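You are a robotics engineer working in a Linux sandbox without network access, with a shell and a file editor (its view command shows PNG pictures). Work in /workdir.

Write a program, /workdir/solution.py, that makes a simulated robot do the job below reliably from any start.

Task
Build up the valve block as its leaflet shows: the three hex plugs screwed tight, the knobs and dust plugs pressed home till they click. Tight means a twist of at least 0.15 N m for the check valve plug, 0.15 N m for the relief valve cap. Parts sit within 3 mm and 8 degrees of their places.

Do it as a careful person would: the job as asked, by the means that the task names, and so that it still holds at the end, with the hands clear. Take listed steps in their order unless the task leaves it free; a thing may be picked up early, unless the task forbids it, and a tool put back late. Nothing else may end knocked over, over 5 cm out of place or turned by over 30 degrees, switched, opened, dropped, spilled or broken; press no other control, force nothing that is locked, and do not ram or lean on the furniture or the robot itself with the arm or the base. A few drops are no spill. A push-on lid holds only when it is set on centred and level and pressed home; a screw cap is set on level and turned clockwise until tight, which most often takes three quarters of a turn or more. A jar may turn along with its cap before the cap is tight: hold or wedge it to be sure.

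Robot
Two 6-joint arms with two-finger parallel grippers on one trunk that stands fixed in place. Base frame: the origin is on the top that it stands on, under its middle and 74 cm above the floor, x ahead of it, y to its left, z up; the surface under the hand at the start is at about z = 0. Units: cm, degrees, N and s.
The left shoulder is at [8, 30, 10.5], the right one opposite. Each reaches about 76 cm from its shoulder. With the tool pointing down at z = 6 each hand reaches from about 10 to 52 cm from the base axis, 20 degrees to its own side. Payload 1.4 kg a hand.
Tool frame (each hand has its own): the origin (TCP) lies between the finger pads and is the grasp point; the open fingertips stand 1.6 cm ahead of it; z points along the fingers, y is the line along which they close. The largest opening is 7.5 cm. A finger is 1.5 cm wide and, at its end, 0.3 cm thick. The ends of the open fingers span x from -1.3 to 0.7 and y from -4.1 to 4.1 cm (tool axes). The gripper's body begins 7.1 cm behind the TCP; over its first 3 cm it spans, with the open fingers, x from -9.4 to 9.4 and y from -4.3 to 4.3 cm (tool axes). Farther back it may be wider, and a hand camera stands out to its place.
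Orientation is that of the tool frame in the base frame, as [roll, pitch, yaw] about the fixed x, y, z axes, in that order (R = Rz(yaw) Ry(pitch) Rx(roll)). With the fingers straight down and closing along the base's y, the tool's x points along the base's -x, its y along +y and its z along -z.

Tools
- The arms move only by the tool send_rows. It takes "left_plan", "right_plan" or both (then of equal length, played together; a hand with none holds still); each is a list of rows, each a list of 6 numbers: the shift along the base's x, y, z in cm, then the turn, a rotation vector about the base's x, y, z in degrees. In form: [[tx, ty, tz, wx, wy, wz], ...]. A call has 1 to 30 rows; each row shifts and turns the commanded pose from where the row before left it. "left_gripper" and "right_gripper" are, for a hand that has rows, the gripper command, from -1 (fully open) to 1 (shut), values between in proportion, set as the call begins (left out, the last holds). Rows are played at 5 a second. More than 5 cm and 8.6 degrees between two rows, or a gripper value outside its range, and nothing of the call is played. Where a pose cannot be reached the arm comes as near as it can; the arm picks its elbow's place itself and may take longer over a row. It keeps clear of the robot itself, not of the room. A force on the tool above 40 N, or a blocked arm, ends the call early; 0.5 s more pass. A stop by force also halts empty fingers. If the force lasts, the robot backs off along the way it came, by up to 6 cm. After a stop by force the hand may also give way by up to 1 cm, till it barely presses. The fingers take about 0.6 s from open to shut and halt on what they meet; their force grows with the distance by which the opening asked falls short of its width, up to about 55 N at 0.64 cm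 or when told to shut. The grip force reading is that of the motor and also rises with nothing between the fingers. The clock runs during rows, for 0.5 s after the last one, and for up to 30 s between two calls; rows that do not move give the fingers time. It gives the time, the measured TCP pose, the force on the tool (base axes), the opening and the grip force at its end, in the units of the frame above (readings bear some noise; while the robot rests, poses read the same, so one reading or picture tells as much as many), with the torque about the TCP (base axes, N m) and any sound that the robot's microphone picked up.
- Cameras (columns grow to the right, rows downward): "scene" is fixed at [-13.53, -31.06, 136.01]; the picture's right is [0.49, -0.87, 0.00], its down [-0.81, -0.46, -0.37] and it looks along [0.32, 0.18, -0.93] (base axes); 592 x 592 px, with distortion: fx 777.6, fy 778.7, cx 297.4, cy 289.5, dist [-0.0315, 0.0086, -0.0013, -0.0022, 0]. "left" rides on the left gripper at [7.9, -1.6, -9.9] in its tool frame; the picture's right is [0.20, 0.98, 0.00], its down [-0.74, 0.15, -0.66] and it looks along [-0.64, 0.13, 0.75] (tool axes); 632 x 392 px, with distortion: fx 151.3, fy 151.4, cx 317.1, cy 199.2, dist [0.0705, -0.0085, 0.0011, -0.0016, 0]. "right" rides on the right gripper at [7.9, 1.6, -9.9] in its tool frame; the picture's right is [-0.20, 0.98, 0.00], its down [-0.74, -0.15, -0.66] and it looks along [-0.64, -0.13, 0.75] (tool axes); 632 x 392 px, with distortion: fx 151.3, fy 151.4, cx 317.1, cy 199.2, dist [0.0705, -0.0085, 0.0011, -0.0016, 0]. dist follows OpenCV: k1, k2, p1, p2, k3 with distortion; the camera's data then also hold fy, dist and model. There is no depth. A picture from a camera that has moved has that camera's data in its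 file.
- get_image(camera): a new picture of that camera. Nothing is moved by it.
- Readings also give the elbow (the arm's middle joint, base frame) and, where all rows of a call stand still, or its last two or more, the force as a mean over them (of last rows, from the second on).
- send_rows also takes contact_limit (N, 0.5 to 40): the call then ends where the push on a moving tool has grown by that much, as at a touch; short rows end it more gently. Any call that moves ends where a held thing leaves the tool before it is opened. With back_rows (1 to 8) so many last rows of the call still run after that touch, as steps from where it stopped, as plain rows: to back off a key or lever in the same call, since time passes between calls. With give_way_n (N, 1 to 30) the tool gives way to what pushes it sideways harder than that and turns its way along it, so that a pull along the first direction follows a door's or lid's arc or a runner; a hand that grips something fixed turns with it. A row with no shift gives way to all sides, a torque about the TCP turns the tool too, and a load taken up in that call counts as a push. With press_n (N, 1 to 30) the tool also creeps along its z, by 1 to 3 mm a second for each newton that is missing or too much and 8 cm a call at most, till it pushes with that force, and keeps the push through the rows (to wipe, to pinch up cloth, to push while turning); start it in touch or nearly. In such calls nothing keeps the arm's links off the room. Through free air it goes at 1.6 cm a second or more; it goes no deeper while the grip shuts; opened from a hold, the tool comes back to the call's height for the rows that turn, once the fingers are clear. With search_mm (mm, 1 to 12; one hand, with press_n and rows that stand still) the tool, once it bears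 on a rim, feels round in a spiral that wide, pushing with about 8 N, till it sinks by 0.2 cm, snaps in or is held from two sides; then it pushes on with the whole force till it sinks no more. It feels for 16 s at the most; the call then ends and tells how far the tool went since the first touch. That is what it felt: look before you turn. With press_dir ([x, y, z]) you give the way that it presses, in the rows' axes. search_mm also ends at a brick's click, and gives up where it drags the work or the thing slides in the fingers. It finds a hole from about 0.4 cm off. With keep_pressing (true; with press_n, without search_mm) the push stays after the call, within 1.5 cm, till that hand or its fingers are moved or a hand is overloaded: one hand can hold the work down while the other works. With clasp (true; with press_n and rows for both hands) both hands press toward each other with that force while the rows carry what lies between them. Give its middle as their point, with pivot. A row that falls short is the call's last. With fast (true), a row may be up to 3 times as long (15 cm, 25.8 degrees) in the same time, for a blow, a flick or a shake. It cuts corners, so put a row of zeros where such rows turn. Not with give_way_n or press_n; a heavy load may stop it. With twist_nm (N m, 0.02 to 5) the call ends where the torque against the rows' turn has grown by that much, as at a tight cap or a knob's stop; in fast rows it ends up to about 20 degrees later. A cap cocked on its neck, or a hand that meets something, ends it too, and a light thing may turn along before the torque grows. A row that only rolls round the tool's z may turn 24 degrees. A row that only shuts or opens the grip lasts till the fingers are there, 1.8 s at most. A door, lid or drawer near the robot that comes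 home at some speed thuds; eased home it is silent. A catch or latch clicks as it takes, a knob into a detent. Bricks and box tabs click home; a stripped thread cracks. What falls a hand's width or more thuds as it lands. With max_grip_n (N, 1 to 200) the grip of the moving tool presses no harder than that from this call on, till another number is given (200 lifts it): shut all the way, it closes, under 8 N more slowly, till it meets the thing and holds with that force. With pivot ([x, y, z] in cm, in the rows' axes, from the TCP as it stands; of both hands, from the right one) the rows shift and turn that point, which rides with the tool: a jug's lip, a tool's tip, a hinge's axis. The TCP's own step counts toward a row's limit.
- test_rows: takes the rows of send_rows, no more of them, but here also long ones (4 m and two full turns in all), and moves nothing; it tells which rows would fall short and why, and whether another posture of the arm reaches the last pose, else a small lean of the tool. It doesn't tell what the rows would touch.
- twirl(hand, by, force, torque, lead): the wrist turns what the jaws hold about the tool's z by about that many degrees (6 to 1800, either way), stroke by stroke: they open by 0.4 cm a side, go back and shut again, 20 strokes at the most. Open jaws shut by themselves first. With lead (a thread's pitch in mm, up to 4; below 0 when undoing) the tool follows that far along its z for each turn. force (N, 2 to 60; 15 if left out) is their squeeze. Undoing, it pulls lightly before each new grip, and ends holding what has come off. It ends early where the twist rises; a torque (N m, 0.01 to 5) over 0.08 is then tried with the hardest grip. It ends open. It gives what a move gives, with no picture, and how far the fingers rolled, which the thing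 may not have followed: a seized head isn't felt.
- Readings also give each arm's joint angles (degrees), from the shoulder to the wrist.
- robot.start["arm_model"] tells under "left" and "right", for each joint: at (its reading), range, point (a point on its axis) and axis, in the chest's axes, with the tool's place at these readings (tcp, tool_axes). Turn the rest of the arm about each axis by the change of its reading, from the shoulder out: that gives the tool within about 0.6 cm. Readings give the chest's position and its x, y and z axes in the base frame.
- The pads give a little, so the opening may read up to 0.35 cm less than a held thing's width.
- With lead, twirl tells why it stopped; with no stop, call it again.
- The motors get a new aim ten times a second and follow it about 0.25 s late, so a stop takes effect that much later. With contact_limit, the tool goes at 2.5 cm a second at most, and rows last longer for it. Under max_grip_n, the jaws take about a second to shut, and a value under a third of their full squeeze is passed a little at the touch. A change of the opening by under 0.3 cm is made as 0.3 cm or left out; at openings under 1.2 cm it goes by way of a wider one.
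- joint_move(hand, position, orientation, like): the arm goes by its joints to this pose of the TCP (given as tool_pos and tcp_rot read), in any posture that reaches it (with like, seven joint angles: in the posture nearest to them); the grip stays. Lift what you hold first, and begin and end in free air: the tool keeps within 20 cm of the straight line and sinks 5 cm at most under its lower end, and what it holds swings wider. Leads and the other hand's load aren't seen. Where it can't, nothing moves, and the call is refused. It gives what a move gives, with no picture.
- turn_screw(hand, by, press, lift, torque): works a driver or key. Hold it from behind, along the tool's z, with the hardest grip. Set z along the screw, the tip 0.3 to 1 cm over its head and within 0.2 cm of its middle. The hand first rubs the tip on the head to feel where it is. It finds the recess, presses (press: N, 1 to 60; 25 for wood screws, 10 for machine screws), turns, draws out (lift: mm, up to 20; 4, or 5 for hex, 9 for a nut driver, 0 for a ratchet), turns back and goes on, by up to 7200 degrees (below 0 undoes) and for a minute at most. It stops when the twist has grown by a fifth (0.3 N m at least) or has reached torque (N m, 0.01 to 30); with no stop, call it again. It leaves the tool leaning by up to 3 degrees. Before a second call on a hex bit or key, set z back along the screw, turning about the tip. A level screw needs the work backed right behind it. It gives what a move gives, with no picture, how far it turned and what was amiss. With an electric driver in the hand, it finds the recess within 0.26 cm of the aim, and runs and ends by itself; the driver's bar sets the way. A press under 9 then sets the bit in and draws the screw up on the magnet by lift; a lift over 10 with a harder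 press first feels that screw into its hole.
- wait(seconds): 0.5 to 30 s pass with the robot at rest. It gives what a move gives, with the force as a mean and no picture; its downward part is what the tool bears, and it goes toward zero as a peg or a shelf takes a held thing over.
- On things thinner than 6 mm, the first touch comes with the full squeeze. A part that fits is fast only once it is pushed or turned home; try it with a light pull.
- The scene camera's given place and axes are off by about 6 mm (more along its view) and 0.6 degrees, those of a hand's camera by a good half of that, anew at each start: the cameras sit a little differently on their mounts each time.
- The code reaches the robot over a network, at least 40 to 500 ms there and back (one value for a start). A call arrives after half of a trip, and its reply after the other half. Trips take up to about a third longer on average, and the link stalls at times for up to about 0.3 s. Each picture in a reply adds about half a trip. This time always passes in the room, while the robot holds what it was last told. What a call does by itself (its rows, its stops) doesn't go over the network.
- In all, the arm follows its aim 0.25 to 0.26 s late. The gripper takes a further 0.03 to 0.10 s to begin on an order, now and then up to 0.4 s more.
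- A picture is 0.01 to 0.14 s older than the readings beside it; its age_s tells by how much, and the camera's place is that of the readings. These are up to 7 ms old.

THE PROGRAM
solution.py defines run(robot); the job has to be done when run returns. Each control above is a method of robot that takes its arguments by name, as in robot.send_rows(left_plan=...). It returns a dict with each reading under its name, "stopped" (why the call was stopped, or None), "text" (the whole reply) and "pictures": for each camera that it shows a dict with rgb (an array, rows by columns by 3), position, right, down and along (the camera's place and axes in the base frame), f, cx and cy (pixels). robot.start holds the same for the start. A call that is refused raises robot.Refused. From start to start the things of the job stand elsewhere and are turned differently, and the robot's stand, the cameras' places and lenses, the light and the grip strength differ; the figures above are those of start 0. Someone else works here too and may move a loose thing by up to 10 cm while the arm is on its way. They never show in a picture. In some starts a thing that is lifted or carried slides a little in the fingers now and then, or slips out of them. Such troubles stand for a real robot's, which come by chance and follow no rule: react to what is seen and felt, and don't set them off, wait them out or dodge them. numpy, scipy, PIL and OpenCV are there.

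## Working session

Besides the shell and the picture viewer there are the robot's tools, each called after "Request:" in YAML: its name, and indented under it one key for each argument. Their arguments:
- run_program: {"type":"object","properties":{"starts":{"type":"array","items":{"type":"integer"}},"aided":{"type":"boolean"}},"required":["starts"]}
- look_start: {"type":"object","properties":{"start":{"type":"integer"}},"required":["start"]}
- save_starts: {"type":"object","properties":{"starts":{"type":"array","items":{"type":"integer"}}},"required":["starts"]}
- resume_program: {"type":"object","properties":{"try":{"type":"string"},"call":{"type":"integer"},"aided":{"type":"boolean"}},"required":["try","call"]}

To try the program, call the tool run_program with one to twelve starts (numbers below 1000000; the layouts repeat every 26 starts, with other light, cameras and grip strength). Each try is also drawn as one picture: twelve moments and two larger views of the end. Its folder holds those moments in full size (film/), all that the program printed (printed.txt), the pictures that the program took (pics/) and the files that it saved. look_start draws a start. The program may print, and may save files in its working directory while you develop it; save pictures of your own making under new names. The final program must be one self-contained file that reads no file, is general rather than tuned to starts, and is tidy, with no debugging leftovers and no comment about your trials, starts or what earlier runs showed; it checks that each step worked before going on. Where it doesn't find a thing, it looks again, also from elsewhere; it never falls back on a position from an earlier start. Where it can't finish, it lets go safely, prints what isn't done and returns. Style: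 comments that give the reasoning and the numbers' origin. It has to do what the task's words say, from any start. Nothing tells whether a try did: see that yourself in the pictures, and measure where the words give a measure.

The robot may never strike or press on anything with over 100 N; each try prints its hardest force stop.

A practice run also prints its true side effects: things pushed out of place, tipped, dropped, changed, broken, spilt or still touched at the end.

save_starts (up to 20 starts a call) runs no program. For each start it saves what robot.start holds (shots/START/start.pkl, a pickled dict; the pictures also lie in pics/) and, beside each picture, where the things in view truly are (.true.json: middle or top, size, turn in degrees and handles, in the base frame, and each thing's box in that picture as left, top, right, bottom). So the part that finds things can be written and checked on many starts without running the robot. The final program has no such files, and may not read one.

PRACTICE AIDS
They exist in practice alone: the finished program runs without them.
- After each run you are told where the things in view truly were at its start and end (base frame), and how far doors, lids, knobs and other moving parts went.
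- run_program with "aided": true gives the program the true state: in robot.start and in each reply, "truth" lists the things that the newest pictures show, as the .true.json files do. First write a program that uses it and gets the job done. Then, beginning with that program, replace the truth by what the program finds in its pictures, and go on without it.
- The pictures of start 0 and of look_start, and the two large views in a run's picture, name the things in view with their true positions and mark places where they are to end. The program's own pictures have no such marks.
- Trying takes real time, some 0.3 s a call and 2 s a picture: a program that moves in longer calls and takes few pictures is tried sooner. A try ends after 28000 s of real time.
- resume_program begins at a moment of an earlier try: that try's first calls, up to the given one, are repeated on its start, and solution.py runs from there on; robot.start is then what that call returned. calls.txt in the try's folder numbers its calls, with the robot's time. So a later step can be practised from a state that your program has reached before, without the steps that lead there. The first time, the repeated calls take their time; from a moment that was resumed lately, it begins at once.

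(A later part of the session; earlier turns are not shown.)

View /workdir/v/a.png

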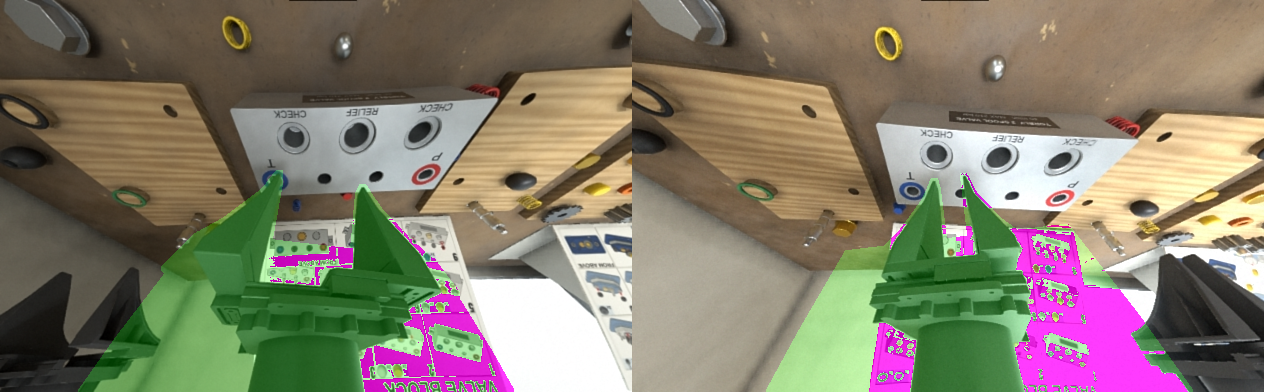

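```bash
cd /workdir; ls -R src dev runs | head -100; cat src/10_base.py
```

```text
dev:
_all.py
b1.pkl
b1.py
b2.pkl
b2.py
b3.py
cam.py
d1.py
exp1.py
exp2.py
exp3.py
exp4.py
f1.py
f2.py
f3.pkl
f3.py
g1.py
kin.py
l1.py
lib.py
m1.py
mini.py
t1.py
util.py
ws.py

runs:
002_start1
004_start0
005_start0
006_start0
006_start7
007_start0
008_start17

runs/002_start1:
pics

runs/002_start1/pics:
000_left.json
000_left.png
000_right.json
000_right.png
000_scene.json
000_scene.png

runs/004_start0:
calls.txt
film
film.png
log.pkl
pics
printed.txt
solution.py

runs/004_start0/film:
00_0s.png
01_0s.png
02_5s.png
03_5s.png
04_5s.png
05_5s.png
06_9s.png
07_9s.png
08_9s.png
09_9s.png
10_10s.png
11_10s.png

runs/004_start0/pics:
000_left.json
000_left.png
000_right.json
000_right.png
000_scene.json
000_scene.png
004_left.json
004_left.png
008_left.json
008_left.png
010_left.json
010_left.png
011_scene.json
011_scene.png
012_right.json
012_right.png

runs/005_start0:
calls.txt
film
film.png
log.pkl
pics
printed.txt
solution.py

runs/005_start0/film:
00_0s.png
01_12s.png
"""Builds up the valve block in the order of its leaflet.

Units are cm, degrees and N. A pose is a position and a rotation matrix in the base frame.
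"""
import copy

import cv2
import numpy as np
from scipy.ndimage import map_coordinates
from scipy.optimize import least_squares, minimize
from scipy.spatial.transform import Rotation

UP = np.array([0.0, 0.0, 1.0])
DOWN = np.diag([-1.0, 1.0, -1.0])  # fingers straight down, closing along the base's y


class Trouble(Exception):
    """A step did not work; the caller may look again and try anew."""


def turn(vector):
    """Rotation matrices of rotation vectors in degrees (any leading shape)."""
    vector = np.asarray(vector, float)
    flat = Rotation.from_rotvec(vector.reshape(-1, 3), degrees=True).as_matrix()
    return flat.reshape(vector.shape[:-1] + (3, 3))


def turn_of(matrix):
    """Rotation vectors in degrees of rotation matrices (any leading shape)."""
    flat = Rotation.from_matrix(matrix.reshape(-1, 3, 3)).as_rotvec(degrees=True)
    return flat.reshape(matrix.shape[:-2] + (3,))


def norm(vector):
    return np.linalg.norm(vector, axis=-1)


def unit(vector):
    return vector / (norm(vector)[..., None] + 1e-12)


def apply(matrix, vector):
    return (matrix @ np.asarray(vector, float)[..., None])[..., 0]


def transposed(matrix):
    return np.swapaxes(matrix, -1, -2)


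def circle(count):
    angle = np.arange(count) * 2 * np.pi / count
    return np.c_[np.cos(angle), np.sin(angle), np.zeros(count)]


def sample(image, pixels):
    return map_coordinates(image, [pixels[..., 1], pixels[..., 0]], order=1, mode="nearest")


class View:
    """A picture with its lens and its camera's pose."""

    # The hand lens's polynomial folds back beyond this squared radius, which is just
    # outside the picture's corners.
    FOLD = 6.5

    def __init__(self, picture):
        self.rgb = np.ascontiguousarray(picture["rgb"])
        self.eye = np.array(picture["position"], float)
        axes = np.array([picture["right"], picture["down"], picture["along"]], float).T
        self.axes = Rotation.from_matrix(axes).as_matrix()
        self.focal = np.array([picture["f"], picture.get("fy", picture["f"])], float)
        self.centre = np.array([picture["cx"], picture["cy"]], float)
        self.lens = np.array(picture.get("dist", np.zeros(5)), float)
        self.size = np.array(self.rgb.shape[1::-1])
        self.cache = {}

    def moved(self, step, pivot):
        """The same picture with the camera shifted by step[:3] and turned by step[3:]."""
        other, spin = copy.copy(self), turn(step[3:])
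        other.axes = spin @ self.axes
        other.eye = pivot + spin @ (self.eye - pivot) + step[:3]
        return other

    def _bend(self, x, y):
        k1, k2, p1, p2, k3 = self.lens
        r2 = np.minimum(x * x + y * y, self.FOLD)
        gain = 1 + r2 * (k1 + r2 * (k2 + r2 * k3))
        x, y = np.clip(x, -3, 3), np.clip(y, -3, 3)
        return gain, 2 * p1 * x * y + p2 * (r2 + 2 * x * x), p1 * (r2 + 2 * y * y) + 2 * p2 * x * y

    def pixel(self, points):
        local = (np.asarray(points, float) - self.eye) @ self.axes
        depth = np.maximum(local[..., 2], 0.05)
        x, y = local[..., 0] / depth, local[..., 1] / depth
        gain, dx, dy = self._bend(x, y)
        return np.stack([x * gain + dx, y * gain + dy], -1) * self.focal + self.centre

    def ray(self, pixels):
        bent = (np.asarray(pixels, float) - self.centre) / self.focal
        x, y = bent[..., 0], bent[..., 1]
        for _ in range(10):
            gain, dx, dy = self._bend(x, y)
            x, y = (bent[..., 0] - dx) / gain, (bent[..., 1] - dy) / gain
        return unit(np.stack([x, y, np.ones_like(x)], -1) @ self.axes.T)

    def ground(self, pixels, height):
        """Where the pixels' rays meet the level plane at that height."""
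        ray = self.ray(pixels)
        return self.eye + ray * ((height - self.eye[2]) / np.minimum(ray[..., 2], -1e-3))[..., None]

    def holds(self, points, border=4):
        pixels = self.pixel(points)
        ahead = (np.asarray(points) - self.eye) @ self.axes[:, 2] > 1
        return ahead & ((pixels >= border) & (pixels < self.size - 1 - border)).all(-1)
```

```bash
cd /workdir; cat src/20_arm.py
```

```text
# ---------------------------------------------------------------------------------------------
# The hand and the arm
# ---------------------------------------------------------------------------------------------

TIP = 1.6  # the fingertips stand this far ahead of the TCP
WIDE = 7.5  # the largest opening
# A finger's shape, measured in pictures of the hand: tool z, back edge x, thickness.
# Its front edge is straight.
FINGER = np.array([
    [1.6, -0.45, 0.21], [0.5, -1.35, 0.39], [-0.5, -2.22, 0.53], [-1.5, -3.09, 0.74],
    [-3.0, -4.5, 1.34], [-4.3, -6.4, 1.84], [-5.5, -9.4, 2.6], [-7.0, -9.4, 2.8]])
FRONT = 0.66


def finger_at(z):
    """Back edge and thickness of a finger at that tool z."""
    return (np.interp(-z, -FINGER[:, 0], FINGER[:, 1]), np.interp(-z, -FINGER[:, 0], FINGER[:, 2]))


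def hand_balls(opening, side):
    """Balls (x, y, z, radius) that fill the hand, in the tool frame.

    Away from the fingertips they are padded, as the hand's lean is known less well there.
    """
    balls = []
    for z in (1.45, 1.0, 0.4, -0.3, -1.1, -2.0, -3.0, -4.2, -5.6):
        back, thick = finger_at(z)
        radius = max(thick / 2, 0.15)
        count = int(np.clip((FRONT - back) / (0.5 + radius), 2, 5)) + 1
        for x in np.linspace(FRONT - radius, back + radius, count):
            for sign in (-1, 1):
                balls.append([x, sign * (opening / 2 + radius), z, radius + 0.04 * (1.45 - z)])
    balls += [[x, y, -8.0, 1.7] for x in (-0.4, -3.0, -5.8, -8.4) for y in (-3.5, 0, 3.5)]
    balls += [[-4.4, 0, -11.5, 3.5], [-4.4, 0, -15.0, 3.5], [-8.0, 0, -9.8, 2.2]]
    balls += [[7.9, -1.6 * side, -10.5, 2.1], [4.8, -1.1 * side, -11.2, 1.2],
              [2.0, -0.6 * side, -11.4, 1.2]]  # the camera and its stalk
    return np.array(balls)


class Arm:
    """One arm: its kinematics, and moves that make up for its soft, sticky joints.

    Joint angles here are the true ones: the motors' readings plus offsets found by camera.
    """

    # A joint comes to rest this far short of its command (degrees, measured on free moves).
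    PLAY = np.array([0.3, 1.0, 0.85, 0.6, 0.6, 0.5])
    LEVER = 15.0  # cm that weigh as much as a radian in the inverse kinematics

    def __init__(self, robot, hand):
        self.robot, self.hand = robot, hand
        self.side = 1 if hand == "left" else -1
        model = robot.start["arm_model"][hand]
        self.used = [i for i, (low, high) in enumerate(model["range"]) if high > low]
        chest = np.array(robot.start["chest position"])
        self.rest = np.array(model["at"])[self.used]
        self.limits = np.array(model["range"])[self.used]
        self.points = np.array(model["point"])[self.used] + chest
        self.spindles = unit(np.array(model["axis"])[self.used])
        self.crosses = np.array([np.cross(np.eye(3), axis) for axis in self.spindles])
        self.rest_point = np.array(model["tcp"]) + chest
        self.rest_axes = Rotation.from_matrix(np.array(model["tool_axes"]).T).as_matrix()
        self.base = self.points[0] * [1, 1, 0]
        self.offsets = np.zeros(6)
        self.mount = np.zeros(6)  # the camera's shift and turn off its nominal mount
        self.lag = np.zeros(6)  # command minus motor, per joint
        self.motors = self.rest.copy()
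        self.grip_limit = 200
        self.load = None  # the part in the fingers, posed in the tool frame
        self.read(robot.start)
        self.lens = View(robot.start["pictures"][hand])
        self.given_axes = self.read_axes.T @ self.lens.axes
        # The mount as the robot's description gives it.
        self.nominal_eye = np.array([7.9, -1.62 * self.side, -9.91])

    # -- kinematics

    def chain(self, joints):
        """The TCP's pose and each joint's point and axis, for any stack of joint angles."""
        angle = np.radians(np.asarray(joints, float) - self.rest)[..., None, None]
        spin = np.broadcast_to(np.eye(3), angle.shape[:-3] + (3, 3))
        shift = np.zeros(angle.shape[:-3] + (3,))
        points, axes = [], []
        for i, (point, cross) in enumerate(zip(self.points, self.crosses)):
            points.append(spin @ point + shift)
            axes.append(spin @ self.spindles[i])
            part = angle[..., i, :, :]
            spin = spin @ (np.eye(3) + np.sin(part) * cross + (1 - np.cos(part)) * (cross @ cross))
            shift = points[-1] - spin @ point
        return (spin @ self.rest_point + shift, spin @ self.rest_axes,
                np.stack(points, -2), np.stack(axes, -2))

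    def pose(self, joints=None):
        return self.chain(self.joints if joints is None else joints)[:2]

    @property
    def joints(self):
        return self.motors + self.offsets

    def solve(self, point, axes, seed=None, margin=2.5, rounds=14):
        """Joint angles for poses (any stack), and whether each pose is reached.

        The margin to the joints' ends leaves room for the play that commands add.
        """
        point, axes = np.asarray(point, float), np.asarray(axes, float)
        shape = np.broadcast_shapes(point.shape[:-1], axes.shape[:-2])
        low, high = self.limits.T + self.offsets + np.array([[margin], [-margin]])
        if seed is None:
            seed = self._seed(np.broadcast_to(point, shape + (3,)), axes)
        joints = np.broadcast_to(seed, shape + (6,)).copy()
        for count in range(rounds + 1):
            now, now_axes, points, spindles = self.chain(joints)
            twist = np.radians(turn_of(axes @ transposed(now_axes))) * self.LEVER
            error = np.concatenate([point - now, twist], -1)
            if count == rounds or norm(error).max() < 0.002:
                break
            rows = np.concatenate([np.cross(spindles, now[..., None, :] - points),
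                                   spindles * self.LEVER], -1)
            step = np.degrees(np.linalg.solve(rows @ transposed(rows) + 0.2 * np.eye(6),
                                              rows @ error[..., None])[..., 0])
            step *= np.minimum(1, 30 / (np.abs(step).max(-1, keepdims=True) + 1e-9))
            joints = np.clip(joints + step, low, high)
        return joints, norm(error) < 0.03

    def _seed(self, point, axes):
        """The rest posture, swung toward the wrist's place and rolled to the wanted heading."""
        wrist = point + apply(axes, self.rest_axes.T @ (self.points[4] * [0, 0, 1]
                              + self.points[5] * [1, 1, 0] - self.rest_point)) - self.base
        swing = np.degrees(np.arctan2(wrist[..., 1], wrist[..., 0]))
        change = axes @ self.rest_axes.T
        heading = np.degrees(np.arctan2(change[..., 1, 0] - change[..., 0, 1],
                                        change[..., 0, 0] + change[..., 1, 1]))
        seed = np.broadcast_to(self.rest, swing.shape + (6,)).copy()
        seed[..., 0] += swing * np.sign(self.spindles[0, 2])
        seed[..., 5] += ((heading - swing + 180) % 360 - 180) * np.sign(self.spindles[5, 2])
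        return seed

    def balls(self, joints, opening, load=None):
        """Centres and radii of balls that fill the hand, its load, the wrist and the forearm."""
        point, axes, points, _ = self.chain(joints)
        local = hand_balls(opening, self.side)
        if load is not None:
            local = np.vstack([local, load.balls()])
        centres = point[..., None, :] + local[:, :3] @ transposed(axes)
        elbow, wrist = points[..., 2, :], points[..., 3, :]
        links = np.stack([points[..., 4, :], wrist, (2 * wrist + elbow) / 3,
                          (wrist + 2 * elbow) / 3], -2)
        return np.concatenate([centres, links], -2), np.r_[local[:, 3], 4.5, 5.5, 4.0, 4.0]

    # -- readings and pictures

    def read(self, reply):
        self.reply = reply
        self.width = reply[self.hand + "_width"]
        self.read_axes = Rotation.from_euler("xyz", reply[self.hand + "_tcp_rot"],
                                             degrees=True).as_matrix()
        # The TCP's reading has finer digits than the joints' readings.
        seed = np.array(reply[self.hand + "_joint angles"])[self.used]
        self.motors = self.solve(reply[self.hand + "_tool_pos"], self.read_axes, seed,
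                                 margin=-20, rounds=3)[0]

    def camera(self, joints, mount=None):
        """The hand camera's pose at these joint angles."""
        mount = self.mount if mount is None else mount
        point, axes = self.pose(joints)
        eye = self.nominal_eye + self.given_axes @ mount[:3]
        return point + axes @ eye, axes @ self.given_axes @ turn(mount[3:])

    def view_from(self, joints):
        """A view without a picture, to work out what the camera would see from there."""
        view = copy.copy(self.lens)
        view.eye, view.axes = self.camera(joints)
        return view

    def in_tool(self, view, mount=None):
        """The same picture with the camera posed in the tool frame."""
        mount = self.mount if mount is None else mount
        local = copy.copy(view)
        local.eye = self.nominal_eye + self.given_axes @ mount[:3]
        local.axes = self.given_axes @ turn(mount[3:])
        return local

    def picture(self):
        view = View(self.robot.get_image(camera=self.hand)["pictures"][self.hand])
        # The wrist creeps on after a move; the picture's own axes tell how far.
        _, axes, _, spindles = self.chain(self.motors)
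        creep = turn_of(view.axes @ (axes @ self.given_axes).T)
        self.motors[3:] += np.linalg.lstsq(spindles[3:].T, creep, rcond=0.05)[0]
        view.arm, view.motors, view.opening = self, self.motors.copy(), self.width
        view.eye, view.axes = self.camera(self.joints)
        return view

    # -- moves

    def send(self, rows, opening=None, **options):
        """Plays rows, and keeps the reckoning of how far each joint trails its command."""
        if opening is not None:
            options[self.hand + "_gripper"] = float(np.clip(1 - 2 * opening / WIDE, -1, 1))
        options[self.hand + "_plan"] = [[round(float(v), 4) for v in row] for row in rows]
        return self.after(self.robot.send_rows(**options))

    def after(self, reply):
        before = self.motors
        self.read(reply)
        moved = self.motors - before
        self.lag = np.where(np.abs(moved) > 0.25, np.sign(moved) * self.PLAY, self.lag)
        return reply

    def hold(self, rows=3, opening=None, **options):
        return self.send(np.zeros((rows, 6)), opening, **options)

    def follow(self, path, speed=20.0, rest=2, opening=None, push=1.0, **options):
        """Goes through these joint angles at up to that speed (cm/s).

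        Each joint is commanded past its goal by its play (times push), the way it is going.
        """
        path = np.vstack([self.joints, path])
        lag, commands = self.lag.copy(), [self.motors + self.lag]
        for start, goal in zip(path, path[1:]):
            way = goal - start
            lag = np.where(np.abs(way) > 0.04, np.sign(way) * self.PLAY * push, lag * 0.5)
            points, axes = self.pose(start + np.linspace(0, 1, 9)[:, None] * way)
            shift = norm(np.diff(points, axis=0)).max()
            swing = norm(turn_of(axes[1:] @ transposed(axes[:-1]))).max()
            count = int(np.ceil(8 * max(shift / min(speed / 5, 3.6), swing / 6.0, 0.1)))
            commands += [start + way * (i + 1) / count - self.offsets + lag for i in range(count)]
        commands = np.clip(commands, *(self.limits.T + np.array([[0.3], [-0.3]])))
        points, axes = self.pose(commands)
        steps = np.c_[np.diff(points, axis=0), turn_of(axes[1:] @ transposed(axes[:-1]))]
        rows = []
        for step in steps:  # a call's limits: 5 cm and 8.6 degrees a row, 30 rows
            pieces = int(max(norm(step[:3]) / 4.9, norm(step[3:]) / 8.5)) + 1
            rows += [step / pieces] * pieces
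        rows += [np.zeros(6)] * rest
        for first in range(0, len(rows), 30):
            reply = self.send(rows[first:first + 30], opening, **options)
            if reply["stopped"] or "out of reach" in reply["text"]:
                return reply
        self.lag = np.clip(commands[-1] - self.motors, -1.4 * self.PLAY, 1.4 * self.PLAY)
        return reply

    def line(self, point, axes, seed=None):
        """Joint angles along the straight way to a pose, or None where it leaves the reach."""
        seed = self.joints if seed is None else seed
        start, start_axes = self.pose(seed)
        swing = turn_of(axes @ start_axes.T)
        count = int(max(norm(point - start) / 1.5, norm(swing) / 10)) + 1
        share = np.arange(1, count + 1)[:, None] / count
        path, reached = self.solve(start + share * (point - start),
                                   turn(share * swing) @ start_axes, seed, margin=0.8)
        return path if reached.all() else None

    def slide(self, point, axes, **options):
        path = self.line(point, axes)
        if path is None:
            raise Trouble("the pose is out of reach")
        return self.follow(path, **options)

    def miss(self, point, axes, spot):
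        """How far a spot of the tool is from where that pose puts it, and the angle left."""
        now, now_axes = self.pose()
        return point + axes @ spot - now - now_axes @ spot, norm(turn_of(axes @ now_axes.T))

    def settle(self, point, axes, within=0.06, spot=(0, 0, TIP), tries=6, **options):
        """Nudges the tool toward a pose until a spot of it is that near its place."""
        spot = np.asarray(spot, float)
        for _ in range(tries):
            off, angle = self.miss(point, axes, spot)
            if norm(off * [1, 1, 0.6]) < within and angle < 12 * within:
                return True
            reply = self.slide(point, axes, speed=5.0, rest=4, push=0.85, **options)
            if reply["stopped"]:
                return False
        return False
```

```bash
cd /workdir; cat src/30_block.py; cat dev/lib.py dev/util.py dev/t1.py
```

```text
# ---------------------------------------------------------------------------------------------
# The block, and the calibration of the hands against it
# ---------------------------------------------------------------------------------------------

# The block's frame: origin in the middle of its top, y along its length toward the red port.
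# All sizes were measured in the hand cameras' pictures.
TOP = 6.55
BLOCK_HALF = np.array([5.19, 11.79])
CHECK_BORES = [np.array([-2.4, y, 0.0]) for y in (6.6, -6.6)]
RELIEF_BORE = np.array([-2.4, 0.0, 0.0])
SPOOL_BORES = [np.array([2.7, y, 0.0]) for y in (3.3, -3.3)]
PORTS = {"red": np.array([2.7, 9.5, 0.0]), "blue": np.array([2.7, -9.5, 0.0])}
SEAT = 0.52  # depth of the O-ring seats round the three valve bores


def channel(view, name):
    """The picture as one number a pixel, which is high on what the name says."""
    if name not in view.cache:
        red, green, blue = np.moveaxis(view.rgb.astype(np.float32), -1, 0)
        light = (red + green + blue) / 3
        view.cache.update(light=light, dark=-light, red=red - green, blue=blue - red,
                          metal=light - 1.5 * (red - blue), finger=-light - 0.5 * (red - blue))
    return view.cache[name]


class Outline:
    """Points on a thing's edges, with each edge's direction, its outside and its channel."""

    def __init__(self):
        self.points, self.along, self.outward = (np.zeros((0, 3)) for _ in range(3))
        self.channels = np.zeros(0, str)

    def add(self, points, along, outward, name):
        self.points = np.vstack([self.points, points])
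        self.along = np.vstack([self.along, np.broadcast_to(along, points.shape)])
        self.outward = np.vstack([self.outward, np.broadcast_to(outward, points.shape)])
        self.channels = np.r_[self.channels, [name] * len(points)]

    def posed(self, origin, axes):
        other = copy.copy(self)
        other.points = origin + self.points @ axes.T
        other.along, other.outward = self.along @ axes.T, self.outward @ axes.T
        return other

    def search(self, view, reach):
        """For each point the edge within reach (px) across it: its pixel, normal and contrast."""
        pixels = view.pixel(self.points)
        along = view.pixel(self.points + 0.02 * self.along) - pixels
        normal = unit(np.c_[along[:, 1], -along[:, 0]])
        outward = view.pixel(self.points + 0.05 * self.outward) - pixels
        normal *= np.sign((outward * normal).sum(1))[:, None]
        steps = np.arange(-reach - 1, reach + 1.01, 0.25)
        track = pixels[:, None] + normal[:, None] * steps[:, None]
        profile = np.zeros(track.shape[:2])
        for name in set(self.channels):
            profile[self.channels == name] = sample(channel(view, name),
                                                    track[self.channels == name])
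        fall, steps = profile[:, :-6] - profile[:, 6:], steps[3:-3]
        contrast = fall / (sample(channel(view, "light"), track)[:, 3:-3] + 15)
        best = (contrast * np.exp(-0.5 * (steps / reach) ** 2)).argmax(1)
        each = np.arange(len(best))
        for _ in range(4):  # climb to the slope's own peak
            best = np.clip(best, 1, len(steps) - 2)
            best = best + np.sign(fall[each, best + 1] - fall[each, best - 1]).astype(int) * (
                np.maximum(fall[each, best + 1], fall[each, best - 1]) > fall[each, best])
        best = np.clip(best, 1, len(steps) - 2)
        before, peak, after = (fall[each, best + i] for i in (-1, 0, 1))
        fine = np.clip(0.5 * (before - after) / np.minimum(before - 2 * peak + after, -1e-6), -1, 1)
        return pixels + normal * (steps[best] + 0.25 * fine)[:, None], normal, contrast[each, best]


def block_outline():
    outline, ring = Outline(), circle(24)
    tangent = np.cross(UP, ring)
    for name, port in PORTS.items():
        outline.add(port + 1.55 * ring, tangent, ring, name)
        outline.add(port + 1.03 * ring, tangent, -ring, name)
    for bore in SPOOL_BORES:
        outline.add(bore - 0.1 * UP + 0.83 * ring, tangent, ring, "dark")
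    for bore, radius in zip(CHECK_BORES + [RELIEF_BORE], (1.05, 1.05, 1.25)):
        outline.add(bore - SEAT * UP + radius * ring, tangent, ring, "dark")
    for across, count in ((0, 40), (1, 20)):
        normal, along = np.eye(3)[across], np.eye(3)[1 - across]
        run = np.linspace(-1, 1, count)[:, None] * (BLOCK_HALF[1 - across] - 0.5) * along
        for sign in (-1, 1):
            outline.add(run + sign * BLOCK_HALF[across] * normal, along, sign * normal, "metal")
    return outline


def finger_outline(opening):
    """The fingers' edges as the hand's own camera sees them, in the tool frame."""
    def front_edge(z, sign):
        return np.c_[FRONT + 0.028 * (TIP - z), sign * (opening / 2 + finger_at(z)[1]), z]

    def back_edge(z, sign):
        flare = np.interp(-z, [-0.5, 1.0, 2.5], [-0.035, 0.02, 0.11])
        return np.c_[finger_at(z)[0], sign * (opening / 2 + flare), z]

    outline = Outline()
    for sign in (-1, 1):
        z = np.linspace(1.3, -4.2, 24)
        outline.add(front_edge(z, sign), (front_edge(z + 0.02, sign) - front_edge(z, sign)) * 50,
                    [0, sign, 0], "finger")
        outline.add(np.tile([0.61, sign * (opening / 2 + 0.1), 1.57], (3, 1)), [0, 1, 0], UP,
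                    "finger")
        if opening > 4.5:  # only then does the camera look at both inner faces
            z = np.linspace(1.3, -2.4, 14)
            outline.add(back_edge(z, sign), (back_edge(z + 0.02, sign) - back_edge(z, sign)) * 50,
                        [0, -sign, 0], "finger")
    return outline


def fill_hull(mask, pixels):
    hull = cv2.convexHull(np.clip(pixels, -2000, 2000).astype(np.float32))
    cv2.fillConvexPoly(mask, np.round(hull * 16).astype(np.int32), 1, shift=4)


def hand_mask(arm, opening, grow=2):
    """The pixels of a hand camera that its own hand covers."""
    local = arm.in_tool(arm.lens)
    mask = np.zeros(local.rgb.shape[:2], np.uint8)
    for sign in (-1, 1):
        levels = [[[x, sign * (opening / 2 + y), z] for x in (FRONT + 0.028 * (TIP - z), back)
                   for y in (0, thick)] for z, back, thick in FINGER]
        for upper, lower in zip(levels, levels[1:]):
            fill_hull(mask, local.pixel(upper + lower))
    fill_hull(mask, local.pixel([[x, y, z] for x in (1.0, -9.4) for y in (-6.2, 6.2)
                                 for z in (-5.4, -9.0, -13.0)]))
    return cv2.dilate(mask, np.ones((2 * grow + 1,) * 2, np.uint8)) if grow else mask


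def lookup(mask, pixels):
    """A mask's values at pixels; pixels outside take the nearest border's."""
    index = np.clip(np.round(pixels).astype(int), 0, np.array(mask.shape[1::-1]) - 1)
    return mask[index[..., 1], index[..., 0]]


class Block:
    """The block's pose, and the fit of a camera's pose to its edges."""

    OUTLINE = block_outline()

    def __init__(self, x, y, heading):
        self.place(x, y, heading)

    def place(self, x, y, heading):
        self.origin, self.heading = np.array([x, y, TOP]), heading
        self.axes = turn([0, 0, heading])
        self.outline = self.OUTLINE.posed(self.origin, self.axes)

    def point(self, local):
        return self.origin + np.asarray(local) @ self.axes.T

    def local(self, point):
        return (np.asarray(point) - self.origin) @ self.axes

    def in_sight(self, view, hidden=None):
        """Which outline points the view can show; a seat's rim hides the near side of a bore."""
        points = self.outline.points
        seen = view.holds(points)
        if hidden is not None:
            seen &= lookup(hidden, view.pixel(points)) == 0
        toward = (view.eye - points) / np.maximum(view.eye[2] - points[:, 2:], 0.1)
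        slant = (toward * self.outline.outward).sum(1)
        return seen & ~((points[:, 2] < TOP - 0.3) & (slant > 0.8))

    def fit(self, view, hidden=None, reaches=(4, 2.5, 1.5), spread=(0.15, 0.4)):
        """Moves the camera till the outline lies on the picture's edges.

        spread is how far (cm, degrees) its pose may be off. Gives the moved view, the number
        of points that agree to 0.7 px, and their share of those in sight.
        """
        start, step = view, np.zeros(6)
        scale = np.repeat(spread, 3)
        for reach in reaches:
            seen = self.in_sight(view, hidden)
            found, normal, contrast = self.outline.search(view, reach)
            use = seen & (contrast > 0.08)
            if use.sum() < 30:
                return start, 0, 0.0
            points, found, normal = self.outline.points[use], found[use], normal[use]

            def misfit(trial):
                off = ((start.moved(trial, start.eye).pixel(points) - found) * normal).sum(1)
                soft = reach / 5
                return np.r_[np.sign(off) * soft * np.sqrt(np.log1p((off / soft) ** 2)),
                             0.5 * trial / scale]

            step = least_squares(misfit, step, x_scale=scale, max_nfev=12).x
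            view = start.moved(step, start.eye)
        agree = int((np.abs(((view.pixel(points) - found) * normal).sum(1)) < 0.7).sum())
        return view, agree, agree / seen.sum()


def blobs(mask, least):
    count, _, stats, centres = cv2.connectedComponentsWithStats(mask.astype(np.uint8))
    return [centres[i] for i in range(1, count) if stats[i, cv2.CC_STAT_AREA] >= least]


def spot_block(view, hidden=None):
    """The block as this view's camera pose puts it, or None.

    Each red and blue spot about as far apart as the ports is tried against the whole outline.
    """
    light = channel(view, "light") + 15
    spots = {}
    for name, level in (("red", 0.5), ("blue", 0.25)):
        mask = cv2.morphologyEx((channel(view, name) / light > level).astype(np.uint8),
                                cv2.MORPH_CLOSE, np.ones((3, 3), np.uint8))
        places = [view.ground(centre, TOP) for centre in blobs(mask, 12)]
        spots[name] = [place for place in places if 5 < place[0] < 45]
    best, most = None, 0
    for red in spots["red"]:
        for blue in spots["blue"]:
            if abs(norm(red - blue) - norm(PORTS["red"] - PORTS["blue"])) > 3.5:
                continue
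            heading = np.degrees(np.arctan2(blue[0] - red[0], red[1] - blue[1]))
            middle = (red + blue) / 2 - turn([0, 0, heading]) @ [PORTS["red"][0], 0, 0]
            block = Block(*middle[:2], heading)
            fitted, agree, share = block.fit(view, hidden, (7, 5, 3, 2, 1.5), (1.0, 2.0))
            if share > 0.5 and agree > max(most, 130):
                best, most = (block, fitted), agree
    return best


def fit_mount(arm, views):
    """Finds how the camera sits on its mount from the fingers' edges in its pictures.

    The mounts scatter by about 0.25 cm across the view, 0.5 cm along it and 0.25 degrees.
    """
    scale = np.array([0.25, 0.25, 0.55, 0.25, 0.25, 0.25])
    outlines = [finger_outline(view.opening) for view in views]

    def contrast(mount):
        total = 0.0
        for view, outline in zip(views, outlines):
            local = arm.in_tool(view, mount)
            pixels = local.pixel(outline.points)
            out = 2.0 * unit(local.pixel(outline.points + 0.05 * outline.outward) - pixels)
            inner, outer = (-sample(channel(view, "finger"), pixels + s * out) for s in (-1, 1))
            total += np.clip((outer - inner) / (outer + inner + 10), -0.25, 0.25).sum()
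        return total

    mount = max(([x, y, z, 0, 0, 0] for x in np.arange(-0.75, 0.8, 0.25)
                 for y in np.arange(-0.75, 0.8, 0.25) for z in np.arange(-1.2, 1.3, 0.4)),
                key=lambda trial: contrast(np.array(trial, float)))
    mount = np.array(mount, float)
    for reach in (5, 3, 2, 1.5):
        edges = [outline.search(arm.in_tool(view, mount), reach)
                 for view, outline in zip(views, outlines)]

        def misfit(trial):
            off = [((arm.in_tool(view, trial).pixel(outline.points) - found) * normal).sum(1)
                   [strength > 0.15] for view, outline, (found, normal, strength)
                   in zip(views, outlines, edges)]
            return np.concatenate(off + [0.5 * trial / scale])

        mount = least_squares(misfit, mount, x_scale=scale, loss="cauchy", f_scale=reach / 4).x
    arm.mount = mount


def calibrate(arms, block, sightings):
    """Fits the joints' offsets and the block's pose to all fitted views of the block.

    A sighting is (arm, motor angles, camera position and axes in the block's frame).
    What is left after this fit is backlash: about 0.07 cm and 0.2 degrees.
    """
    # The offsets' usual sizes: small at the heavy joints, several degrees at the wrist's roll.
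    usual = np.array([0.4, 0.4, 0.5, 1.2, 1.5, 6.0])
    stacks = []
    for arm in arms:
        own = [sighting[1:] for sighting in sightings if sighting[0] is arm]
        stacks.append([np.array(column) for column in zip(*own)])

    def misfit(trial):
        origin, axes = np.r_[trial[:2], TOP], turn([0, 0, trial[2]])
        parts = []
        for arm, stack, offsets in zip(arms, stacks, trial[3:].reshape(-1, 6)):
            parts.append(offsets / usual)
            if stack:
                motors, eyes, looks = stack
                eye, look = arm.camera(motors + offsets)
                far = np.maximum(norm(eyes) / 18, 1)[:, None] ** 2
                parts.append(((origin + eyes @ axes.T - eye) / (0.08 * far)).ravel())
                parts.append((turn_of(axes @ looks @ transposed(look)) / (0.22 * far)).ravel())
        return np.concatenate(parts)

    guess = np.r_[block.origin[:2], block.heading, np.concatenate([arm.offsets for arm in arms])]
    found = least_squares(misfit, guess, loss="soft_l1", f_scale=1.5).x
    block.place(*found[:3])
    for arm, offsets in zip(arms, found[3:].reshape(-1, 6)):
        arm.offsets = offsets
import glob,sys
_src=''.join(open(f).read()+'\n\n' for f in sorted(glob.glob('/workdir/src/*.py')))
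open('/workdir/dev/_all.py','w').write(_src)
from _all import *
from util import mont,pics
import pickle
np.set_printoptions(linewidth=200,suppress=True,precision=2)
def start(s): return pickle.load(open(f'/workdir/shots/{s%26}/start.pkl','rb'))
def rpy(a): return Rotation.from_euler('xyz',a,degrees=True).as_matrix()
import cv2,numpy as np,pickle
def mont(ims,cols,path,scale=1,labels=None):
    out=[]
    for i,im in enumerate(ims):
        im=np.ascontiguousarray(im[:,:,::-1]) if im.ndim==3 else cv2.cvtColor(im,cv2.COLOR_GRAY2BGR)
        if scale!=1: im=cv2.resize(im,None,fx=scale,fy=scale,interpolation=cv2.INTER_CUBIC if scale>1 else cv2.INTER_AREA)
        if labels is not None: cv2.putText(im,str(labels[i]),(3,13),0,0.45,(0,255,255),1)
        out.append(im)
    H=max(o.shape[0] for o in out);W=max(o.shape[1] for o in out)
    out=[cv2.copyMakeBorder(o,0,H-o.shape[0],0,W-o.shape[1],0) for o in out]
    while len(out)%cols: out.append(out[0]*0)
    cv2.imwrite(path,np.vstack([np.hstack(out[i:i+cols]) for i in range(0,len(out),cols)]))
def pics(run):
    L=pickle.load(open(f'/workdir/runs/{run}/log.pkl','rb'))
    return [(e[1],e[2],e[3],e[4]['pictures'][e[1]],e[4].get('truth')) for e in L if e[0]=='pic']
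from lib import *
import time
class Fake:
    def __init__(s,st): s.start=st
    def get_image(s,camera): return {'pictures':{camera:s.p}}
for s in range(26):
    st=start(s); t=time.time(); r=spot_block(View(st['pictures']['scene']))
    print(s,None if r is None else (r[0].origin[:2],round(r[0].heading,1)),round(time.time()-t,2),end=' | ')
print()
for run,s in(('006_start0',0),('006_start7',7)):
    rb=Fake(start(s)); arms={h:Arm(rb,h) for h in('left','right')}; V={'left':[],'right':[]}
    for h,tag,r,p,_ in pics(run):
        a=arms[h]; a.read(r); rb.p=p; V[h].append(a.picture())
    block=None; S=[]
    for h,a in arms.items():
        t=time.time()
        for k in (0,3,6): fit_mount(a,V[h][k:k+3]); print(h,a.mount,round(time.time()-t,1))
        fit_mount(a,V[h])
        for v in V[h]:
            v.eye,v.axes=a.camera(v.motors+a.offsets); m=hand_mask(a,v.opening)
            if not any(x[0] is a for x in S):
                r=spot_block(v,m)
                if r is None: print('no'); continue
                b,f=r; block=block or b; n=sh=0
            else: b=block; f,n,sh=block.fit(v,m,(8,5,3,2,1.5),(.5,1))
            print((n,round(float(sh),2)),end=' ')
            if n==0 or sh>.5: S.append((a,v.motors,b.local(f.eye),b.axes.T@f.axes)); calibrate(list(arms.values()),block,S)
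        print(); print(a.offsets,block.origin,block.heading)
    for a in arms.values():
        R=np.array([np.r_[block.point(e)-a.camera(m+a.offsets)[0],turn_of(block.axes@l@a.camera(m+a.offsets)[1].T)] for aa,m,e,l in S if aa is a]); print(a.offsets,R.mean(0),R.std(0))
v=V['left'][3]; im=v.rgb.copy(); im[hand_mask(arms['left'],v.opening)>0,1]+=60
v=V['right'][1]; im2=v.rgb.copy(); im2[hand_mask(arms['right'],v.opening)>0,1]+=60
mont([im,im2],2,'../v/a.png')
```

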